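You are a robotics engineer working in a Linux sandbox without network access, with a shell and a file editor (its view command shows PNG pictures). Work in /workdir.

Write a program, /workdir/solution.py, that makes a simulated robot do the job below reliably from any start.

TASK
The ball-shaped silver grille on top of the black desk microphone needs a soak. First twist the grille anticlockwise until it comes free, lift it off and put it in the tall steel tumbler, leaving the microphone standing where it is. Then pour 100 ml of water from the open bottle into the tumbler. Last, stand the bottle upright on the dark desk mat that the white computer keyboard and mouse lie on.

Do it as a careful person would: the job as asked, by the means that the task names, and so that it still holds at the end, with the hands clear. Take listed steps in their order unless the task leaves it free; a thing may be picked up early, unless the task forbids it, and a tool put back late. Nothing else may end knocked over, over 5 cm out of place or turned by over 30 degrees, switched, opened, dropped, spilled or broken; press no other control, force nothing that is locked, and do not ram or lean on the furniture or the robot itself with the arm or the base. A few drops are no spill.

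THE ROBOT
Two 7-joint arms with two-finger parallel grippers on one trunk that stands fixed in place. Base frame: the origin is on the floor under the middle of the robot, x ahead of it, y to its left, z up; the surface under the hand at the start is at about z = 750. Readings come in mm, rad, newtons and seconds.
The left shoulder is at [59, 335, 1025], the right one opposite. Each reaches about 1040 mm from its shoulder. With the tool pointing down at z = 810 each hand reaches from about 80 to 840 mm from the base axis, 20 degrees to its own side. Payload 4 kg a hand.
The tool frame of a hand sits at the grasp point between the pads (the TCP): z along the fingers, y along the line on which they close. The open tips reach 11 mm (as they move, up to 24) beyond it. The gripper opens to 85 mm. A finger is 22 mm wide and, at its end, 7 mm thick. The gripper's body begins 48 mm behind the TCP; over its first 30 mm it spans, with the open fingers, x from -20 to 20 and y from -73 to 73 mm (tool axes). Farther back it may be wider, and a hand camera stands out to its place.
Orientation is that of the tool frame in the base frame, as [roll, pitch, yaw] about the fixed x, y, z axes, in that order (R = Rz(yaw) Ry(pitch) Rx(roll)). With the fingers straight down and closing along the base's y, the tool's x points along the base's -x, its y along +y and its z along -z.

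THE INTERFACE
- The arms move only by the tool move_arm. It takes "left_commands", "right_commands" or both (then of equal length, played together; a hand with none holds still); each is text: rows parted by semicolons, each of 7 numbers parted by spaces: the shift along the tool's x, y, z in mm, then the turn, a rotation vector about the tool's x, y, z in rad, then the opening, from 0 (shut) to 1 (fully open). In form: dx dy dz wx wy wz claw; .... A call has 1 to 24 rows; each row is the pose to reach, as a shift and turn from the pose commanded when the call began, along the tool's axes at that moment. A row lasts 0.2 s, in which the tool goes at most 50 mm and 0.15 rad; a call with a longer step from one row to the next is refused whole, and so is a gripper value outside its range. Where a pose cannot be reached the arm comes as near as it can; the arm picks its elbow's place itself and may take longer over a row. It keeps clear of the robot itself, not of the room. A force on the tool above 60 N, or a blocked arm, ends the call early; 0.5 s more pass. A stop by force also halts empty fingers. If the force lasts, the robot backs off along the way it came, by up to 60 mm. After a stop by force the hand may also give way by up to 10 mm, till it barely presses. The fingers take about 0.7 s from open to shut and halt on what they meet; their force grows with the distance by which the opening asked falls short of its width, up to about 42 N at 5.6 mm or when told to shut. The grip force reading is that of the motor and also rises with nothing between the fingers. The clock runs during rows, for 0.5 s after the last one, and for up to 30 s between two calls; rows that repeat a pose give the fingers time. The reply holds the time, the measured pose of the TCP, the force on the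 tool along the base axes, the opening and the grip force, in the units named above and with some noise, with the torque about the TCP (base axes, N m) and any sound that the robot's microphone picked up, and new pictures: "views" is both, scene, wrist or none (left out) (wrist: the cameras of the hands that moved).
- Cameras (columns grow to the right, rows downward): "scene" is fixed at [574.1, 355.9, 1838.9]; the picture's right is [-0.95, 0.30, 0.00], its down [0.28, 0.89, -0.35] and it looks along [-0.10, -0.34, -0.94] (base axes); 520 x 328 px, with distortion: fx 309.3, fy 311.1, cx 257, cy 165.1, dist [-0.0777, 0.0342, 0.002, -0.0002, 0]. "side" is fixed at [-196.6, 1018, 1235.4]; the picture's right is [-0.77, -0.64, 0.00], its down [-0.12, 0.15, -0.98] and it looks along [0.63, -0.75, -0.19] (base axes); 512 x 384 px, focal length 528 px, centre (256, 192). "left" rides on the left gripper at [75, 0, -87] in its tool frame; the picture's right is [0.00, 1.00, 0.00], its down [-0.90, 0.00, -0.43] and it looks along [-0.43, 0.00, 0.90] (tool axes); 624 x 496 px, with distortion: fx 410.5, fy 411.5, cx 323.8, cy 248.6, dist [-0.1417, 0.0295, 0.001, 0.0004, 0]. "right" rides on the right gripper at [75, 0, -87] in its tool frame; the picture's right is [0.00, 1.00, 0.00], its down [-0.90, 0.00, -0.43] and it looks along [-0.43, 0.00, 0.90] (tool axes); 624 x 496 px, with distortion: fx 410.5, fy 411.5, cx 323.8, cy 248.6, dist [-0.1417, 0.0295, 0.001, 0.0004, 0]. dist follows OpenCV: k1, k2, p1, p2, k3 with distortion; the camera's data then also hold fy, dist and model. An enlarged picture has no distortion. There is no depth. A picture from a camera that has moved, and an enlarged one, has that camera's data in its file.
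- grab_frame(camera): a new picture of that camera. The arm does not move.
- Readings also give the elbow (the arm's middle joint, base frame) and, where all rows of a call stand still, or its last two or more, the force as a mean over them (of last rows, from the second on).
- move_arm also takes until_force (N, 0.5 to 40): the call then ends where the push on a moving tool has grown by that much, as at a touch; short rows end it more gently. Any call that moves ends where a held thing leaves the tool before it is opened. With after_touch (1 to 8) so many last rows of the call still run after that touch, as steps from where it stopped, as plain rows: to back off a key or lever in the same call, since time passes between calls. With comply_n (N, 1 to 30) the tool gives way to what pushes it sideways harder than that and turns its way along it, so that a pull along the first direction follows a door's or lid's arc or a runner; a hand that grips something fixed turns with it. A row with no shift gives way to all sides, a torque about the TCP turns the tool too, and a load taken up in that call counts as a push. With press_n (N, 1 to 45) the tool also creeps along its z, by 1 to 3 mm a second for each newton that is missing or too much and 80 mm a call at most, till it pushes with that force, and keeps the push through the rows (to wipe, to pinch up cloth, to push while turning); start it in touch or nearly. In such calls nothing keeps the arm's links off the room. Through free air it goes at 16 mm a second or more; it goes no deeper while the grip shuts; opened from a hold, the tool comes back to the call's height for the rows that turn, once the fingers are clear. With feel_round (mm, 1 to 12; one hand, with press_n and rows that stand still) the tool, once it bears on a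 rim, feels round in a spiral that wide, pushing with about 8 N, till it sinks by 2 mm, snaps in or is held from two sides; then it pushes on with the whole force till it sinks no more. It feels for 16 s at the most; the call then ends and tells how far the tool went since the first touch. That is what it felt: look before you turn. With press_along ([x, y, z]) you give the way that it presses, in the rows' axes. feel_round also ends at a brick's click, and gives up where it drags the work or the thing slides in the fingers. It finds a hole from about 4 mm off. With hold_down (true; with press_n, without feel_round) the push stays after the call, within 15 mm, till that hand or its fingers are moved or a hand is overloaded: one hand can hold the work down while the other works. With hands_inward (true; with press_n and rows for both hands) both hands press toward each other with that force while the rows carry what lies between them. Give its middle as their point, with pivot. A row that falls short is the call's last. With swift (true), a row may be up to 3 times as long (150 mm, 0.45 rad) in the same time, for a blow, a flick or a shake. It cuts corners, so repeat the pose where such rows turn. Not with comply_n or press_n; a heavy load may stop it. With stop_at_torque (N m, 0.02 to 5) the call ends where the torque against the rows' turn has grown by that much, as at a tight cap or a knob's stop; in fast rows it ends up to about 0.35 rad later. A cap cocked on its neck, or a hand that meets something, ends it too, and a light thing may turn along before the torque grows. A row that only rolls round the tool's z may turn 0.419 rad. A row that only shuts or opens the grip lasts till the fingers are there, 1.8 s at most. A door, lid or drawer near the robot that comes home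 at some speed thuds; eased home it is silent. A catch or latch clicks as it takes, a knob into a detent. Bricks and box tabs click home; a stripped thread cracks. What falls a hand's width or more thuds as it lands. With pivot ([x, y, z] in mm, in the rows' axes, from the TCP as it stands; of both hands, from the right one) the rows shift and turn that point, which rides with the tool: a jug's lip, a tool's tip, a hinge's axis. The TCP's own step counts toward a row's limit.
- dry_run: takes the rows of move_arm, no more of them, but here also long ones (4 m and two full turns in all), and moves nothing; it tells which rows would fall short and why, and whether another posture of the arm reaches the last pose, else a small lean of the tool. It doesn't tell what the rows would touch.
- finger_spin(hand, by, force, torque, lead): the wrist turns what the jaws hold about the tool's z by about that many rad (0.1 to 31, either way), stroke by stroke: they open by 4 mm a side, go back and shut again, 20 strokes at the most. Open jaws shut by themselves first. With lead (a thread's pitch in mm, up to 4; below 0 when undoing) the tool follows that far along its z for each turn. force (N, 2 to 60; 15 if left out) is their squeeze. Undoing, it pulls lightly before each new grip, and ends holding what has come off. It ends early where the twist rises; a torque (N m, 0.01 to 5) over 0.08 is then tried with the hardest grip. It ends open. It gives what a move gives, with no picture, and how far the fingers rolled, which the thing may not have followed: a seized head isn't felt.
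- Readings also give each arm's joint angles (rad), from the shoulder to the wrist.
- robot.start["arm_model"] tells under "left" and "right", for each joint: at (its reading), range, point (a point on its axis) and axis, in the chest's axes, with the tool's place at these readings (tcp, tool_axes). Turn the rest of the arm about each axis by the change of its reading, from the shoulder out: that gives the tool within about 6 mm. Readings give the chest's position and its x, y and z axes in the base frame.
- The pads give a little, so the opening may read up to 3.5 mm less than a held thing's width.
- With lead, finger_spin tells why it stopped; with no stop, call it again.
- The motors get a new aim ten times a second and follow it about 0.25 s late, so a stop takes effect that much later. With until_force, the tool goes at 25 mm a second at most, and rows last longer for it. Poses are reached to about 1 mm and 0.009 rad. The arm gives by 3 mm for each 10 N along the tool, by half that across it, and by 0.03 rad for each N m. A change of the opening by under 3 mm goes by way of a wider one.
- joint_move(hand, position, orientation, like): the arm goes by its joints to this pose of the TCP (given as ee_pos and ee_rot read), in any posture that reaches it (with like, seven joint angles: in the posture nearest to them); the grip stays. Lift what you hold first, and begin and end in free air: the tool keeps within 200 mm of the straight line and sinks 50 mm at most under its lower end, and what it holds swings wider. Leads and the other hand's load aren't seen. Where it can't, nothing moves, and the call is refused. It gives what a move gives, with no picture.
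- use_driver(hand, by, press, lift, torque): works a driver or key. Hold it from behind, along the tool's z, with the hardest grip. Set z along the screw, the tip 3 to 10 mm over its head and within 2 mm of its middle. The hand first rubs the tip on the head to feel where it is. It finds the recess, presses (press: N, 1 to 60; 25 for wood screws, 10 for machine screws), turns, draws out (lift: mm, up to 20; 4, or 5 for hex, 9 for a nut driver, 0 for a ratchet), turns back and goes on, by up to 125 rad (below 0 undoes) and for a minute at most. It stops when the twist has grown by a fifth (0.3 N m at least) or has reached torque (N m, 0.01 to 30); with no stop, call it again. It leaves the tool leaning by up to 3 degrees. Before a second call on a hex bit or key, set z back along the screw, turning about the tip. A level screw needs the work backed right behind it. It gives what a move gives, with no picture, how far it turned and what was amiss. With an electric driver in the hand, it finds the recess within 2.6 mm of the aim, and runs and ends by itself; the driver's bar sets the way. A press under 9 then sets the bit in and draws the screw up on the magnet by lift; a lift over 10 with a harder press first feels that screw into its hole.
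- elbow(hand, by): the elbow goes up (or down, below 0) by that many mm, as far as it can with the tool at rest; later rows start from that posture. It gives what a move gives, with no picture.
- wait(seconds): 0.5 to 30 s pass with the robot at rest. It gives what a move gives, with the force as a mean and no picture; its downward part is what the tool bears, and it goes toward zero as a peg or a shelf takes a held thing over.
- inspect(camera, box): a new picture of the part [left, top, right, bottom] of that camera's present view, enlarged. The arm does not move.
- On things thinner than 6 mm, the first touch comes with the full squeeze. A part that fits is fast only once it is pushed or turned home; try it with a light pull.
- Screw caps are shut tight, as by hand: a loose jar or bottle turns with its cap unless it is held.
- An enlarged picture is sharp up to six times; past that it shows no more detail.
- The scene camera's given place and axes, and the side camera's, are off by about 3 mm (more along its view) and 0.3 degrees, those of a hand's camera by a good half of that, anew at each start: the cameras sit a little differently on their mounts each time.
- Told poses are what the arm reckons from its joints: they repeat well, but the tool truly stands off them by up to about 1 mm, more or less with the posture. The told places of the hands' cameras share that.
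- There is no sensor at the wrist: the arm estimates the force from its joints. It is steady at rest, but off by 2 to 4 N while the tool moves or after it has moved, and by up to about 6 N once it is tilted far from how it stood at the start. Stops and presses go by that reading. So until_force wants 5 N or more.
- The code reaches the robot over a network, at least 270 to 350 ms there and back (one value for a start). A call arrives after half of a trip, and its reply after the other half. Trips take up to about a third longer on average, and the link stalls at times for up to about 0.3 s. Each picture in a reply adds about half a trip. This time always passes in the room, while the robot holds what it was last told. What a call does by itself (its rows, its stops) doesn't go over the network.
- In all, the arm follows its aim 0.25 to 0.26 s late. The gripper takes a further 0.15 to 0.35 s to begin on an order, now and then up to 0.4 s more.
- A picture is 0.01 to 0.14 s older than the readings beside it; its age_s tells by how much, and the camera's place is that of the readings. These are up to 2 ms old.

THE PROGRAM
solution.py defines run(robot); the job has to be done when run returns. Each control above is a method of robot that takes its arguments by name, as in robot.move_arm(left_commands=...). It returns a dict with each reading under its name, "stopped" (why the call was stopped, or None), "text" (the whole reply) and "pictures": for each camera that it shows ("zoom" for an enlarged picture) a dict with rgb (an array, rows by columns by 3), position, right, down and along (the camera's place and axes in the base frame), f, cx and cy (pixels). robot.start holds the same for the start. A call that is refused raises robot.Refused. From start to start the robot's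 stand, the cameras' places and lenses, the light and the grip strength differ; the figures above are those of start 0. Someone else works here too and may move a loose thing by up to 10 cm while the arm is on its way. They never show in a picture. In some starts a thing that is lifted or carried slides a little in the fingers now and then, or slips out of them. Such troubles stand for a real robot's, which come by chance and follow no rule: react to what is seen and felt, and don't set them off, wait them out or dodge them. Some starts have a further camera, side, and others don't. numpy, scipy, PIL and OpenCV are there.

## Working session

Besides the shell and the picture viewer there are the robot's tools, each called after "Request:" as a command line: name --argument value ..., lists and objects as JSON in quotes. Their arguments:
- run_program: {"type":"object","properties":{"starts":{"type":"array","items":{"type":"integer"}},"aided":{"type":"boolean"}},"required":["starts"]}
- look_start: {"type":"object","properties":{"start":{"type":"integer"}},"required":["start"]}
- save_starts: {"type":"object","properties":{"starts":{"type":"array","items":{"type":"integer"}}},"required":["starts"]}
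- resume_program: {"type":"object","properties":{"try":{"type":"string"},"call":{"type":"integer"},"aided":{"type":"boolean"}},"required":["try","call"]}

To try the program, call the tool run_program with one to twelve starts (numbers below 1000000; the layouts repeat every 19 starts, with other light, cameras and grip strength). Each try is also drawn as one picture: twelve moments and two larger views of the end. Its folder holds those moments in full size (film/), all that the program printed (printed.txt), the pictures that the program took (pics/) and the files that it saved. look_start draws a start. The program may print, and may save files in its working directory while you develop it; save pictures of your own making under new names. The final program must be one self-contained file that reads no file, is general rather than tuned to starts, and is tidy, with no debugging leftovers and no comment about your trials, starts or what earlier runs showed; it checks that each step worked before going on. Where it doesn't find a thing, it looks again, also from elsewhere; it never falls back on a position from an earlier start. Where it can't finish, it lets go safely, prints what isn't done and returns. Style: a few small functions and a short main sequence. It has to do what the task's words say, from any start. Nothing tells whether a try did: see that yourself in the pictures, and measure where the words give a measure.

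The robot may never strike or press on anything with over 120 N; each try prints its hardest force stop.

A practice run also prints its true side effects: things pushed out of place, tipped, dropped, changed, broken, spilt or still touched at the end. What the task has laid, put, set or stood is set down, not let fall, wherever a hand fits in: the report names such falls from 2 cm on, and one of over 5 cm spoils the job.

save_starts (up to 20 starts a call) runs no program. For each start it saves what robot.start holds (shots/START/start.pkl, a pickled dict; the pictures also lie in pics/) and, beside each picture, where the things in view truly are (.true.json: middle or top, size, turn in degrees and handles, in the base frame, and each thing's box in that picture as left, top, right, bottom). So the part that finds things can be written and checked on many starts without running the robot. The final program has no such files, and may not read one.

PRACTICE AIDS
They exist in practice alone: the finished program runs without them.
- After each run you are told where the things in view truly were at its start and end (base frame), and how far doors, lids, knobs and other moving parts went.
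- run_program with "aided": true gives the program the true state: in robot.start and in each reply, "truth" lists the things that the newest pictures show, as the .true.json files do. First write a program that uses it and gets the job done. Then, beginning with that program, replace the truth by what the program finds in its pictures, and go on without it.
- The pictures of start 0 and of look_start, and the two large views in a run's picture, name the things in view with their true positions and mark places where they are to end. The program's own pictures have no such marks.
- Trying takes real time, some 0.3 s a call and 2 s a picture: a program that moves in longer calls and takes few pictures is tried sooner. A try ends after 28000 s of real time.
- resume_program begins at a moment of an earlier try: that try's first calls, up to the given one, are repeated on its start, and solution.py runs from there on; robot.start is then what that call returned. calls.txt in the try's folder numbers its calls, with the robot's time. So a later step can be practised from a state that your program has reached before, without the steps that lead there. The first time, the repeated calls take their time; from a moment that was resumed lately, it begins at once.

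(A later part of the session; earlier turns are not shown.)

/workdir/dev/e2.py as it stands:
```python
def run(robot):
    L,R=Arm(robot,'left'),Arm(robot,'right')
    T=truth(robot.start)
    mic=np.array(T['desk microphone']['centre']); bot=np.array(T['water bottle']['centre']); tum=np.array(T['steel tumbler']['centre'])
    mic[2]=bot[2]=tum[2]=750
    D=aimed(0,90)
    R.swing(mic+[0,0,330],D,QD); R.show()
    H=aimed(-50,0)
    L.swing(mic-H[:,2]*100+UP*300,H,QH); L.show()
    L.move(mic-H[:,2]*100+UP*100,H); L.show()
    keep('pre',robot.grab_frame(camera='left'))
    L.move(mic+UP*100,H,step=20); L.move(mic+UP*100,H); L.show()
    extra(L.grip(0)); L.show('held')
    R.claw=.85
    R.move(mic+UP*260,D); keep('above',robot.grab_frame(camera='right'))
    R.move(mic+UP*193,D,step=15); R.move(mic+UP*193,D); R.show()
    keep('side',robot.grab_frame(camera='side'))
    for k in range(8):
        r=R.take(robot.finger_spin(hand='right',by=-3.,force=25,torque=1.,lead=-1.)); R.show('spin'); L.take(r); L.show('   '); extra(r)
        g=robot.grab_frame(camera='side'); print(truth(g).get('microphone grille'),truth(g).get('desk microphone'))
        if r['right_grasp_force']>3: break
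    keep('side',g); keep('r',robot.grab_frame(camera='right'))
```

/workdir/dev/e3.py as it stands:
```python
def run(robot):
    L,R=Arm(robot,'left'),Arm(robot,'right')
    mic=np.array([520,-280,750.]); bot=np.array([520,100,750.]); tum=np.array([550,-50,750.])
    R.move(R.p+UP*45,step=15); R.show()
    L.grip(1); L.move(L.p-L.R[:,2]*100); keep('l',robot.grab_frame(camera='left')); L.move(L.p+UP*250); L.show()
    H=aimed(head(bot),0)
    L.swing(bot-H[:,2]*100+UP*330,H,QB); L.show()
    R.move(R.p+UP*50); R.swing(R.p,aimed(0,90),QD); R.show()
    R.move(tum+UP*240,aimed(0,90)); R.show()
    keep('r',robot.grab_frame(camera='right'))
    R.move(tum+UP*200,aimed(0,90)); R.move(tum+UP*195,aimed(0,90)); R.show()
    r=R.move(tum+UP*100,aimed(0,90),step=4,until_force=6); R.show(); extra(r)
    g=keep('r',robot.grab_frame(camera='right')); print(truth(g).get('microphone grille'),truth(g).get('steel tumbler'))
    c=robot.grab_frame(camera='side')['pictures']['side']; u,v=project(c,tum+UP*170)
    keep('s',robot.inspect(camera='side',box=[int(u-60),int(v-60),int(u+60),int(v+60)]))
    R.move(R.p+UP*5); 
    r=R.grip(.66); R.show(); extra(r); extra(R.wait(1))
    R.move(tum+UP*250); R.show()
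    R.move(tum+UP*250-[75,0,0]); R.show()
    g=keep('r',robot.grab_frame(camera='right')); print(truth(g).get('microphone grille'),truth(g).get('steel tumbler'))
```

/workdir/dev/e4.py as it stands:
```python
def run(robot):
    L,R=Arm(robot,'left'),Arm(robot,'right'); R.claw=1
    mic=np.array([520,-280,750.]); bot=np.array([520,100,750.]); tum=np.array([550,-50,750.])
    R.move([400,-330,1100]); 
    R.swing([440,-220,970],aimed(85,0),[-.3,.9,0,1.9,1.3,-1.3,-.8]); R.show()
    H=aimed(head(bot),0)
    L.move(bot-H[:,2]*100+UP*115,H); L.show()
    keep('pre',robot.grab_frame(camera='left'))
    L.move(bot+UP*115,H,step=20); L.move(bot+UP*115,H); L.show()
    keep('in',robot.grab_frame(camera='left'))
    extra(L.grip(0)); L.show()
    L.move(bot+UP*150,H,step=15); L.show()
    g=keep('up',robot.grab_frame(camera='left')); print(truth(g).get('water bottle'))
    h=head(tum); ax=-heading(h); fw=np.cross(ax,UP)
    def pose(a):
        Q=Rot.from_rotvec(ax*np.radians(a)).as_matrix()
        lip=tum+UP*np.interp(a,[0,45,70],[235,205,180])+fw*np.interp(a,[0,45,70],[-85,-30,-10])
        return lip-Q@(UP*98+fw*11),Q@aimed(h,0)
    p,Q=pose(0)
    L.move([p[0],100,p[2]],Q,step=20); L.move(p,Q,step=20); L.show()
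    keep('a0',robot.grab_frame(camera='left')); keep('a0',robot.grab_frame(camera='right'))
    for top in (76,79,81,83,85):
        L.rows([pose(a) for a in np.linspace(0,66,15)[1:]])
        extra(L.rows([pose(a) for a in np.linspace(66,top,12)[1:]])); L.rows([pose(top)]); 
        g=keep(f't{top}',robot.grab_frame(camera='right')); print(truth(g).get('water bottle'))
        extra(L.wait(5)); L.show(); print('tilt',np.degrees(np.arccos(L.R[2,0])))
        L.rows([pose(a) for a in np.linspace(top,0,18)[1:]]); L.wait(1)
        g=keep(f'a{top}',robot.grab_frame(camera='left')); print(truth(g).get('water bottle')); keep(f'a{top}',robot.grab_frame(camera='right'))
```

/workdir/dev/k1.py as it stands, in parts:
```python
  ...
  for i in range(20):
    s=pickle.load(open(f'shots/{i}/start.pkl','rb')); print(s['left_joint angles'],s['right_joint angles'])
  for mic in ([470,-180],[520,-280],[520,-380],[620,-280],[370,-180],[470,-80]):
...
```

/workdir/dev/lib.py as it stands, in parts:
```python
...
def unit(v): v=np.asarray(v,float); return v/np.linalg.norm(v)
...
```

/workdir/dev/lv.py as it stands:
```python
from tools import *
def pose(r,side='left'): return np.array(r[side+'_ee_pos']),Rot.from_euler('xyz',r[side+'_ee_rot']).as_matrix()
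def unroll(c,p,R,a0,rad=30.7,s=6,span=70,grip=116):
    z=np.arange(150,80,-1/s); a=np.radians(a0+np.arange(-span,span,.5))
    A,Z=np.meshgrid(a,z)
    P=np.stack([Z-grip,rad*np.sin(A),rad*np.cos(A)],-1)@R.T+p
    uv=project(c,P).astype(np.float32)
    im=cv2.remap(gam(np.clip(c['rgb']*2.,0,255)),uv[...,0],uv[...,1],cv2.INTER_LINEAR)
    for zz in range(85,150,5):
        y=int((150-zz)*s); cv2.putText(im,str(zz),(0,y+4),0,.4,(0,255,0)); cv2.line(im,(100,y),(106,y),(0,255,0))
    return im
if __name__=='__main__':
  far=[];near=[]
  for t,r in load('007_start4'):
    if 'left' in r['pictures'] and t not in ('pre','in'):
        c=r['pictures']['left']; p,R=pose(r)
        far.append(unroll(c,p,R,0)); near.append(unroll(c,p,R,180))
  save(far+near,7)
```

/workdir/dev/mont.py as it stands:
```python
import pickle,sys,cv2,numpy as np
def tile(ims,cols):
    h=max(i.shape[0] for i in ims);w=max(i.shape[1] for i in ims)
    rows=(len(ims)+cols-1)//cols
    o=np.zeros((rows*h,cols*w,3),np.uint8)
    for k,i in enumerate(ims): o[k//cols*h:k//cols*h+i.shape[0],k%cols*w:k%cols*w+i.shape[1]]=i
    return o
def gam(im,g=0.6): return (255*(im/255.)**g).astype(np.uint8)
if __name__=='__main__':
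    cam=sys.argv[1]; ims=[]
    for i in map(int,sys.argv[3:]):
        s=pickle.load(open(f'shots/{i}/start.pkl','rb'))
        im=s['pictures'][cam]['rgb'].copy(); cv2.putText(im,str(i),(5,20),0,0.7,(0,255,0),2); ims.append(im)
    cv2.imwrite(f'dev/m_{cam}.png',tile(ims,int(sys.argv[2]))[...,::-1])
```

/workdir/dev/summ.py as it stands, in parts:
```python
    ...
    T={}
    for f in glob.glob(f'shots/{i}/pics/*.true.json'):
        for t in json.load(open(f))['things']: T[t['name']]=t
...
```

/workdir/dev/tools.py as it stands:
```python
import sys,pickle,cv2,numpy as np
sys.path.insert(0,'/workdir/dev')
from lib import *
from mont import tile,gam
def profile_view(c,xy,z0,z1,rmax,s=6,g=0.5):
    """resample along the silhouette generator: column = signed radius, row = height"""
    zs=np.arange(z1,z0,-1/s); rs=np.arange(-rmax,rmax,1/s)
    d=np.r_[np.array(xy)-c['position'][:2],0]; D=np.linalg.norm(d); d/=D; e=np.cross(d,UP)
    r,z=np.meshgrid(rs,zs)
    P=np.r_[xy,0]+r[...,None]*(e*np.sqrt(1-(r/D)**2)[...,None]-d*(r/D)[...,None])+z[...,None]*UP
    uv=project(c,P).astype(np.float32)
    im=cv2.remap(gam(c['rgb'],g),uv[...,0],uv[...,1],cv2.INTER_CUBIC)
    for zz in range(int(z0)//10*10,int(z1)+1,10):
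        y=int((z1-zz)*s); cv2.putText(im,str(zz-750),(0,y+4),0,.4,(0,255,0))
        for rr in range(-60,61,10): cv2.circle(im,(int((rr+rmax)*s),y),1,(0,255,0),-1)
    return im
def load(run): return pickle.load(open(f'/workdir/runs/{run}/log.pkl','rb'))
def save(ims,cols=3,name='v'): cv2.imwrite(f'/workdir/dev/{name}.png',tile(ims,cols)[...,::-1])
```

View /workdir/dev/v.png

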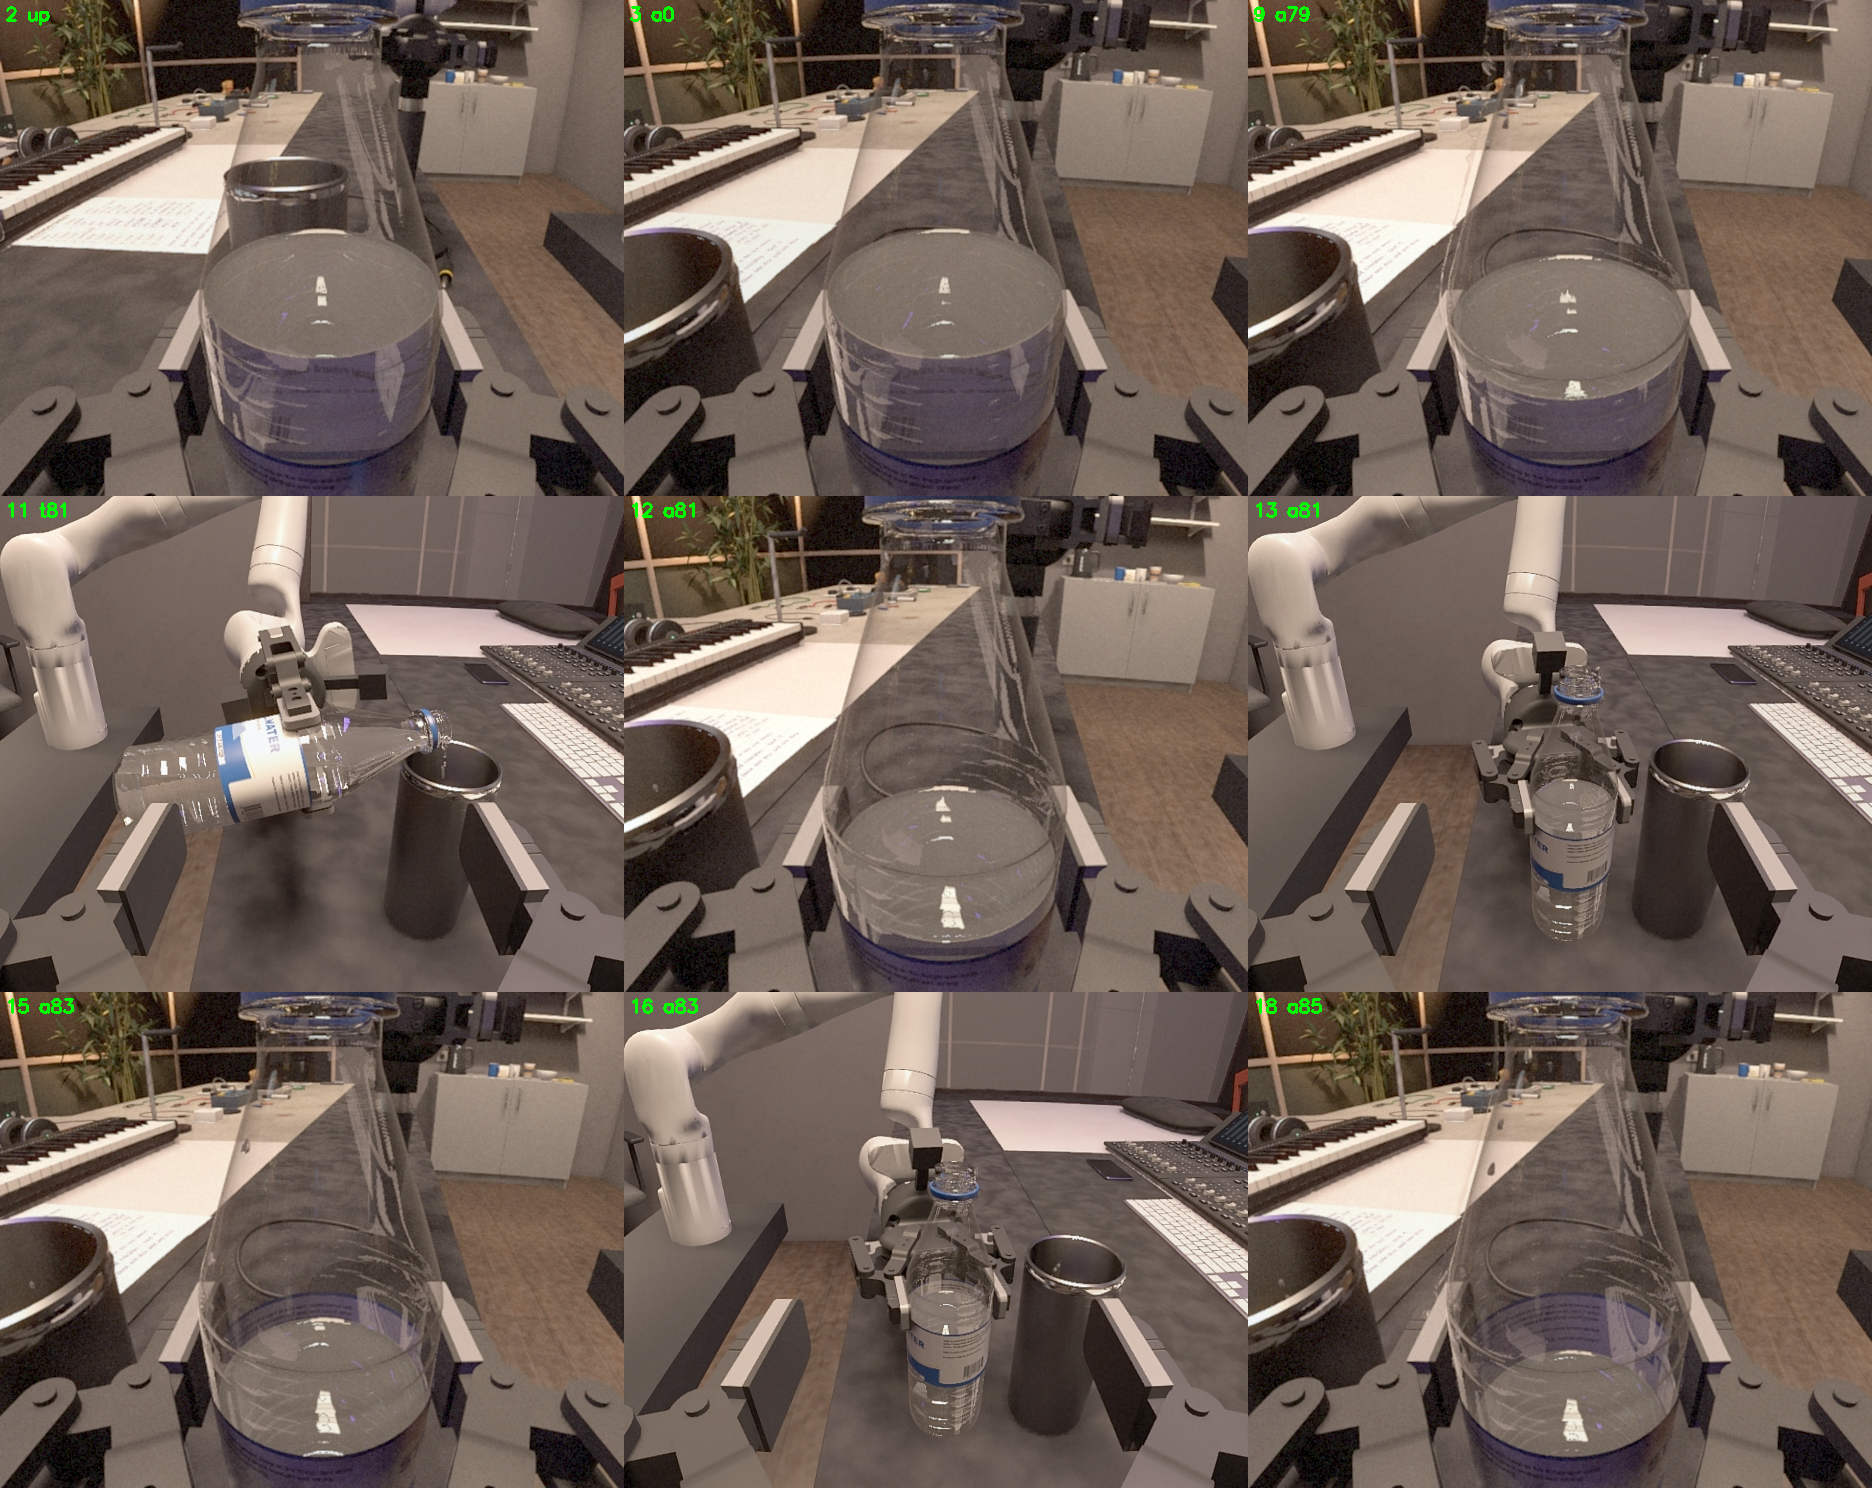

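```bash
cd /workdir; python3 - <<'E'
s=open('dev/lv.py').read()
s=s.replace("c=r['pictures']['left']; p,R=pose(r)","c=intool(r['pictures']['left']); p,R=np.zeros(3),np.eye(3)")
s=s.replace("def unroll","def intool(c): return dict(c,position=np.array([75,0,-87.]),right=np.array([0,1,0.]),down=unit([-.9028,0,-.43]),along=unit([-.43,0,.9028]))\ndef unroll")
open('dev/lv.py','w').write(s)
E
python3 dev/lv.py && echo ok
```

```text
ok
```

View /workdir/dev/v.png

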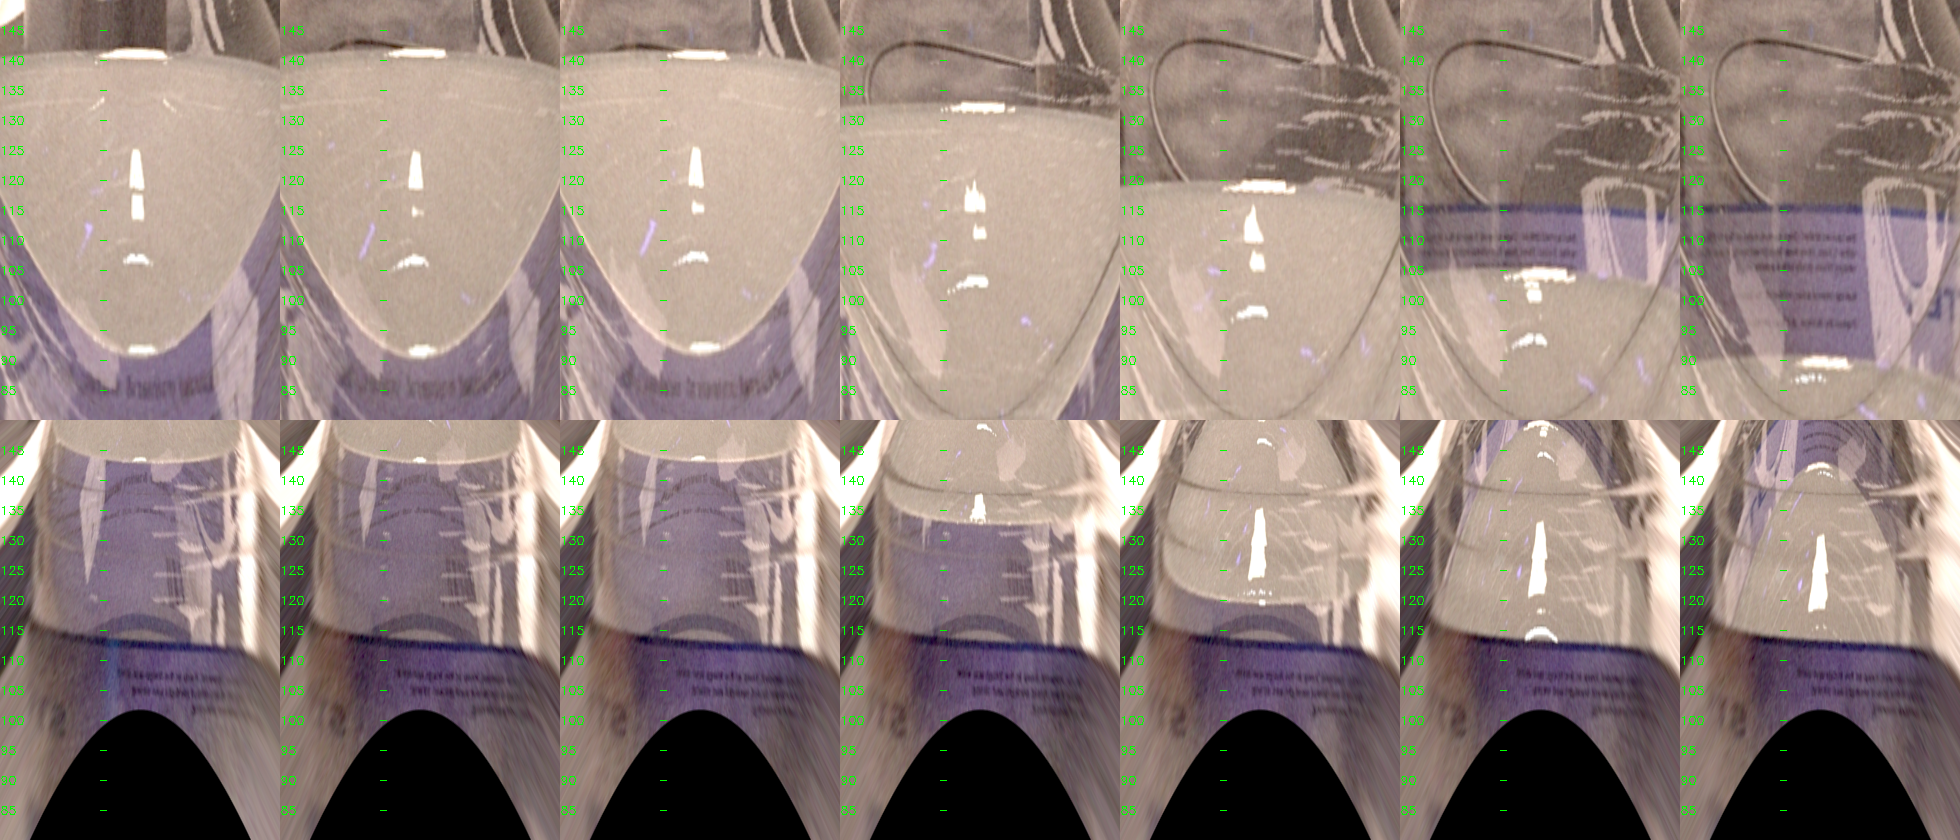

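```bash
cd /workdir; cat > dev/vis.py <<'E'
import numpy as np, cv2
from scipy import ndimage
from lib import project
UP=np.array([0,0,1.]); DESK=750.
def unit(v): return v/np.linalg.norm(v,axis=-1,keepdims=True)
SHAPES={
 'microphone':[('ring',6,62),('ball',187,25),('sides',80,11.7,150,15.6)],
 'tumbler':[('ring',158,36.3),('ring',160,33),('sides',8,34.5,145,36),('front',2,34)],
 'bottle':[('ring',199,15.8),('ring',212,12),('front',111,32),('front',62,32),('sides',30,32,130,32)],
 'grille':[('ball',23,24.5)]}
def outline(shape,spots,eye):
    foot=np.column_stack([spots,np.full(len(spots),DESK)])[:,None]
    away=unit((foot-eye)*[1,1,0]+1e-6); side=np.cross(away,UP)
    for kind,z,r,*top in shape:
        centre=foot+UP*z
        if kind=='sides':
            t=np.linspace(0,1,13)[:,None]
            for s in (side,-side): yield centre+UP*(top[0]-z)*t+s*(r+(top[1]-r)*t)
        else:
            a=(np.linspace(-np.pi,0,17) if kind=='front' else np.linspace(-np.pi,np.pi,33))[:,None]
            across=unit(np.cross(centre-eye,side)) if kind=='ball' else away
            yield centre+r*(side*np.cos(a)+across*np.sin(a))
def edge_map(pic,blur):
    im=np.log(cv2.GaussianBlur(pic['rgb'].astype(np.float32),(0,0),blur)+12)
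    g=cv2.Sobel(im,-1,1,0)+1j*cv2.Sobel(im,-1,0,1)
    power=(np.abs(g)**2).sum(2)
    e=(g*g).sum(2)/(power+4*np.median(power))
    return np.dstack([e.real,e.imag]).astype(np.float32)
def sample(im,uv):
    uv=uv.astype(np.float32); return cv2.remap(im,uv[...,0],uv[...,1],cv2.INTER_LINEAR)
def proj(c,P):
    x,y,z=np.moveaxis((P-c['position'])@np.column_stack([c['right'],c['down'],c['along']]),-1,0)
    z=np.maximum(z,1); x=x/z; y=y/z
    k1,k2,p1,p2,k3=c.get('dist',np.zeros(5)); r2=np.minimum(x*x+y*y,2); g=1+r2*(k1+r2*(k2+r2*k3))
    return np.stack([c['cx']+c['f']*(x*g+2*p1*x*y+p2*(r2+2*x*x)),c['cy']+c.get('fy',c['f'])*(y*g+p1*(r2+2*y*y)+2*p2*x*y)],-1)
def fit(shape,spots,pic,edges):
    out=[]
    for line in outline(shape,spots,pic['position']):
        uv=proj(pic,line); t=np.diff(uv,axis=1)@[1,1j]+1e-9
        e=sample(edges,(uv[:,1:]+uv[:,:-1])/2)@[1,1j]
        out.append(-(e*t.conj()/t).real)
    return np.hstack(out).mean(1)
def grid(c,span,step):
    xs,ys=(np.arange(-s,s+step/2,step) for s in np.broadcast_to(span,2))
    return np.stack(np.meshgrid(xs,ys),-1).reshape(-1,2)+c[:2]
def match(shape,pics,around,span,dbg=False):
    coarse,fine=([(p,edge_map(p,b)) for p in pics] for b in (2.,1.))
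    score=lambda spots,views: sum(fit(shape,spots,*v) for v in views)
    spots=grid(around,span,4); sc=np.concatenate([score(s,coarse) for s in np.array_split(spots,len(spots)//2000+1)])
    res=[]
    for _ in range(6):
        best=spots[sc.argmax()]; sc[np.linalg.norm(spots-best,axis=1)<15]=-1
        for sp,st in ((7,1),(1,.25)):
            near=grid(best,sp,st); s=score(near,fine); best=near[s.argmax()]
        res.append((s.max(),best))
    res.sort(key=lambda a:-a[0])
    return res
E
cat > dev/t1.py <<'E'
from tools import *
from vis import *
import json,glob,time
np.set_printoptions(precision=1)
N={'microphone':'desk microphone','tumbler':'steel tumbler','bottle':'water bottle'}
for i in range(20):
    s=pickle.load(open(f'shots/{i}/start.pkl','rb')); T={}
    for f in glob.glob(f'shots/{i}/pics/*.true.json'):
        for t in json.load(open(f))['things']: T[t['name']]=t
    pics=[s['pictures'][k] for k in ('left','right')]; o=f'{i:2d}'; t0=time.time()
    for n in N:
        r=match(SHAPES[n],pics,np.array([520,0]),(220,480)); tr=np.array(T[N[n]]['centre'][:2])
        oth=max([a for a,b in r if np.linalg.norm(b-r[0][1])>15]+[0])
        per=[fit(SHAPES[n],r[0][1][None],p,edge_map(p,1.))[0] for p in pics]
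        o+=f' | {n[:3]} {r[0][0]:.2f} ({per[0]:.2f} {per[1]:.2f}) 2nd {oth:.2f} err {r[0][1]-tr}'
    print(o,'%.1fs'%(time.time()-t0))
E
python3 dev/t1.py
```

```text
 0 | mic 0.79 (0.14 0.64) 2nd 0.41 err [ 1.2 -2.5] | tum 1.33 (0.74 0.59) 2nd 0.39 err [-1. -1.] | bot 0.72 (0.47 0.25) 2nd 0.46 err [-0.5 -2.5] 2.1s
 1 | mic 0.89 (0.19 0.70) 2nd 0.37 err [-4.8 -0.2] | tum 1.52 (0.72 0.81) 2nd 0.51 err [-3.5 -2.8] | bot 1.09 (0.57 0.52) 2nd 0.42 err [ 0.2 -2. ] 2.0s
 2 | mic 0.91 (0.22 0.69) 2nd 0.35 err [-0.2 -1.8] | tum 1.19 (0.55 0.64) 2nd 0.47 err [-1.2 -2. ] | bot 0.79 (0.56 0.24) 2nd 0.38 err [ 1.5 -0.5] 1.8s
 3 | mic 0.87 (0.22 0.65) 2nd 0.37 err [-1.5  1.2] | tum 1.42 (0.76 0.67) 2nd 0.52 err [-2. -1.] | bot 0.74 (0.58 0.16) 2nd 0.39 err [ 0. -1.] 1.7s
 4 | mic 0.87 (0.13 0.74) 2nd 0.37 err [-4.2 -1.8] | tum 1.22 (0.63 0.58) 2nd 0.45 err [-3.5 -3.2] | bot 0.72 (0.45 0.26) 2nd 0.42 err [-3. -4.] 1.8s
 5 | mic 0.90 (0.19 0.72) 2nd 0.37 err [1.  2.8] | tum 1.33 (0.66 0.66) 2nd 0.47 err [-0.8  0.8] | bot 0.57 (0.56 0.02) 2nd 0.44 err [0.2 0.5] 1.8s
 6 | mic 1.28 (0.58 0.69) 2nd 0.35 err [-3.2  0. ] | tum 1.39 (0.78 0.61) 2nd 0.47 err [-2.8 -2.5] | bot 0.67 (0.45 0.22) 2nd 0.44 err [-1.8 -3. ] 1.9s
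 7 | mic 0.85 (0.16 0.68) 2nd 0.35 err [-4.2  2.8] | tum 1.15 (0.62 0.53) 2nd 0.46 err [-4.  -0.8] | bot 0.71 (0.47 0.24) 2nd 0.37 err [-2.  -0.5] 1.9s
 8 | mic 1.26 (0.60 0.66) 2nd 0.34 err [-0.5 -0.8] | tum 1.41 (0.80 0.61) 2nd 0.41 err [-1.5 -1.8] | bot 0.70 (0.49 0.21) 2nd 0.40 err [ 0.  -2.2] 1.8s
 9 | mic 0.90 (0.22 0.69) 2nd 0.33 err [-1.8 -0.2] | tum 1.28 (0.69 0.59) 2nd 0.49 err [-1.2 -1.5] | bot 0.79 (0.48 0.31) 2nd 0.44 err [ 2.2 -1.2] 1.7s
10 | mic 0.72 (0.11 0.61) 2nd 0.36 err [-5.5  1. ] | tum 1.50 (0.76 0.74) 2nd 0.42 err [-3.5 -2. ] | bot 0.97 (0.47 0.50) 2nd 0.43 err [-1.8 -2.5] 1.7s
11 | mic 0.93 (0.21 0.72) 2nd 0.35 err [-2.5  3. ] | tum 1.46 (0.68 0.78) 2nd 0.46 err [-3.  -0.5] | bot 0.95 (0.53 0.42) 2nd 0.36 err [-1.2 -1. ] 1.7s
12 | mic 1.28 (0.60 0.68) 2nd 0.35 err [-4.   1.5] | tum 1.24 (0.63 0.60) 2nd 0.47 err [-2.5 -2.2] | bot 0.90 (0.43 0.47) 2nd 0.41 err [-1.  -3.5] 1.6s
13 | mic 1.29 (0.59 0.71) 2nd 0.36 err [-0.8  2.8] | tum 1.29 (0.62 0.68) 2nd 0.45 err [-0.2  2.2] | bot 0.55 (0.51 0.03) 2nd 0.44 err [3.2 1.8] 1.6s
14 | mic 0.77 (0.07 0.69) 2nd 0.33 err [-4.2  0.2] | tum 1.44 (0.68 0.76) 2nd 0.48 err [-2.5  0.2] | bot 0.93 (0.52 0.41) 2nd 0.41 err [-1.  0.] 1.6s
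15 | mic 0.82 (0.15 0.66) 2nd 0.40 err [-1.8 -2.5] | tum 1.29 (0.69 0.60) 2nd 0.52 err [-3. -1.] | bot 0.75 (0.54 0.22) 2nd 0.39 err [-0.2 -2. ] 1.6s
16 | mic 1.04 (0.40 0.64) 2nd 0.47 err [0. 0.] | tum 1.37 (0.68 0.69) 2nd 0.46 err [0. 0.] | bot 0.60 (0.37 0.23) 2nd 0.37 err [1.  2.2] 1.6s
17 | mic 0.94 (0.21 0.74) 2nd 0.38 err [-0.2  1.2] | tum 0.93 (0.54 0.39) 2nd 0.46 err [1.5 2. ] | bot 0.78 (0.52 0.26) 2nd 0.40 err [2.  3.8] 1.6s
18 | mic 0.86 (0.21 0.65) 2nd 0.33 err [0. 2.] | tum 1.42 (0.68 0.73) 2nd 0.40 err [0.2 1.8] | bot 0.97 (0.55 0.42) 2nd 0.35 err [1.8 0.5] 1.6s
19 | mic 0.80 (0.18 0.62) 2nd 0.34 err [-0.8 -1.5] | tum 1.40 (0.75 0.65) 2nd 0.44 err [-2.2 -1.2] | bot 0.74 (0.48 0.26) 2nd 0.37 err [-0.5  0. ] 1.6s
```

```bash
cd /workdir; cat > dev/t2.py <<'E'
from tools import *
from vis import *
import json,glob,time
np.set_printoptions(precision=2)
N={'microphone':'desk microphone','tumbler':'steel tumbler','bottle':'water bottle'}
def dataset(starts=range(20)):
  D=[]
  for i in starts:
    s=pickle.load(open(f'shots/{i}/start.pkl','rb')); T={}
    for f in glob.glob(f'shots/{i}/pics/*.true.json'):
        for t in json.load(open(f))['things']: T[t['name']]=t
    for k in ('left','right'): D.append((s['pictures'][k],{n:np.array(T[N[n]]['centre'][:2]) for n in N}))
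  for t,r in load('002_start0'):
    if t in('bot','mic'): D.append((list(r['pictures'].values())[0],D[0][1]))
  return D
if __name__=='__main__':
  D=dataset(); D=D+D[-2:]*4; E=[edge_map(p,1.) for p,_ in D]
  S={k:[list(e) for e in v] for k,v in SHAPES.items()}
  S['bottle']+=[['ring',139,30.7],['front',3,30],['sides',140,30,185,13.5]]; S['microphone']+=[['front',1,62]]; S['tumbler']+=[['front',152,36.3]]
  for it in range(3):
    g=grid(np.zeros(2),6,.5)
    off=[g[sum(fit(S[n],g+T[n],p,e) for n in N).argmax()] for (p,T),e in zip(D,E)]
    print('mean off',np.mean(off[:40:2],0),np.mean(off[1:40:2],0),np.std(off[:40],0),off[-2:])
    for n in N:
        for el in S[n]:
            def sc(e2): return np.mean([fit([e2],(T[n]+o)[None],p,e)[0] for (p,T),e,o in zip(D,E,off)])
            i,j=(2,4) if el[0]=='sides' else (1,2)
            c=[]
            for a in np.arange(-3,3.1)*(1 if i==1 else .4):
                for b in np.arange(-3,3.1)*.4:
                    e2=list(el); e2[i]=round(float(e2[i]+a),1); e2[j]=round(float(e2[j]+b),1); c.append((sc(e2),e2))
            s,e2=max(c); el[:]=e2
            if it==2: print(n,el,round(s,2))
E
python3 dev/t2.py
```

```text
mean off [-2.4 -0.2] [-1.25 -0.7 ] [1.63 1.85] [array([0.5, 3. ]), array([-1.5,  0.5])]
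mean off [-2.05 -0.47] [-1.27 -0.82] [1.65 1.83] [array([0. , 1.5]), array([-1.,  1.])]
mean off [-1.82 -0.45] [-1.2 -0.8] [1.55 1.85] [array([0. , 1.5]), array([-1.,  1.])]
microphone ['ring', 7.0, 61.6] 0.6
microphone ['ball', 187.0, 25.0] 0.33
microphone ['sides', 80, 11.3, 150, 15.2] 0.63
microphone ['front', 0.0, 62.4] 0.85
tumbler ['ring', 158.0, 34.7] 0.68
tumbler ['ring', 158.0, 35.0] 0.68
tumbler ['sides', 8, 33.7, 145, 37.2] 0.82
tumbler ['front', -2.0, 32.8] 0.87
tumbler ['front', 151.0, 37.1] 0.63
bottle ['ring', 200.0, 15.0] 0.44
bottle ['ring', 213.0, 12.8] 0.24
bottle ['front', 110.0, 32.0] 0.46
bottle ['front', 67.0, 32.8] 0.65
bottle ['sides', 30, 32.8, 130, 32.8] 0.49
bottle ['ring', 139.0, 30.3] 0.44
bottle ['front', 3.0, 31.6] 0.48
bottle ['sides', 140, 31.2, 185, 17.1] 0.33
```

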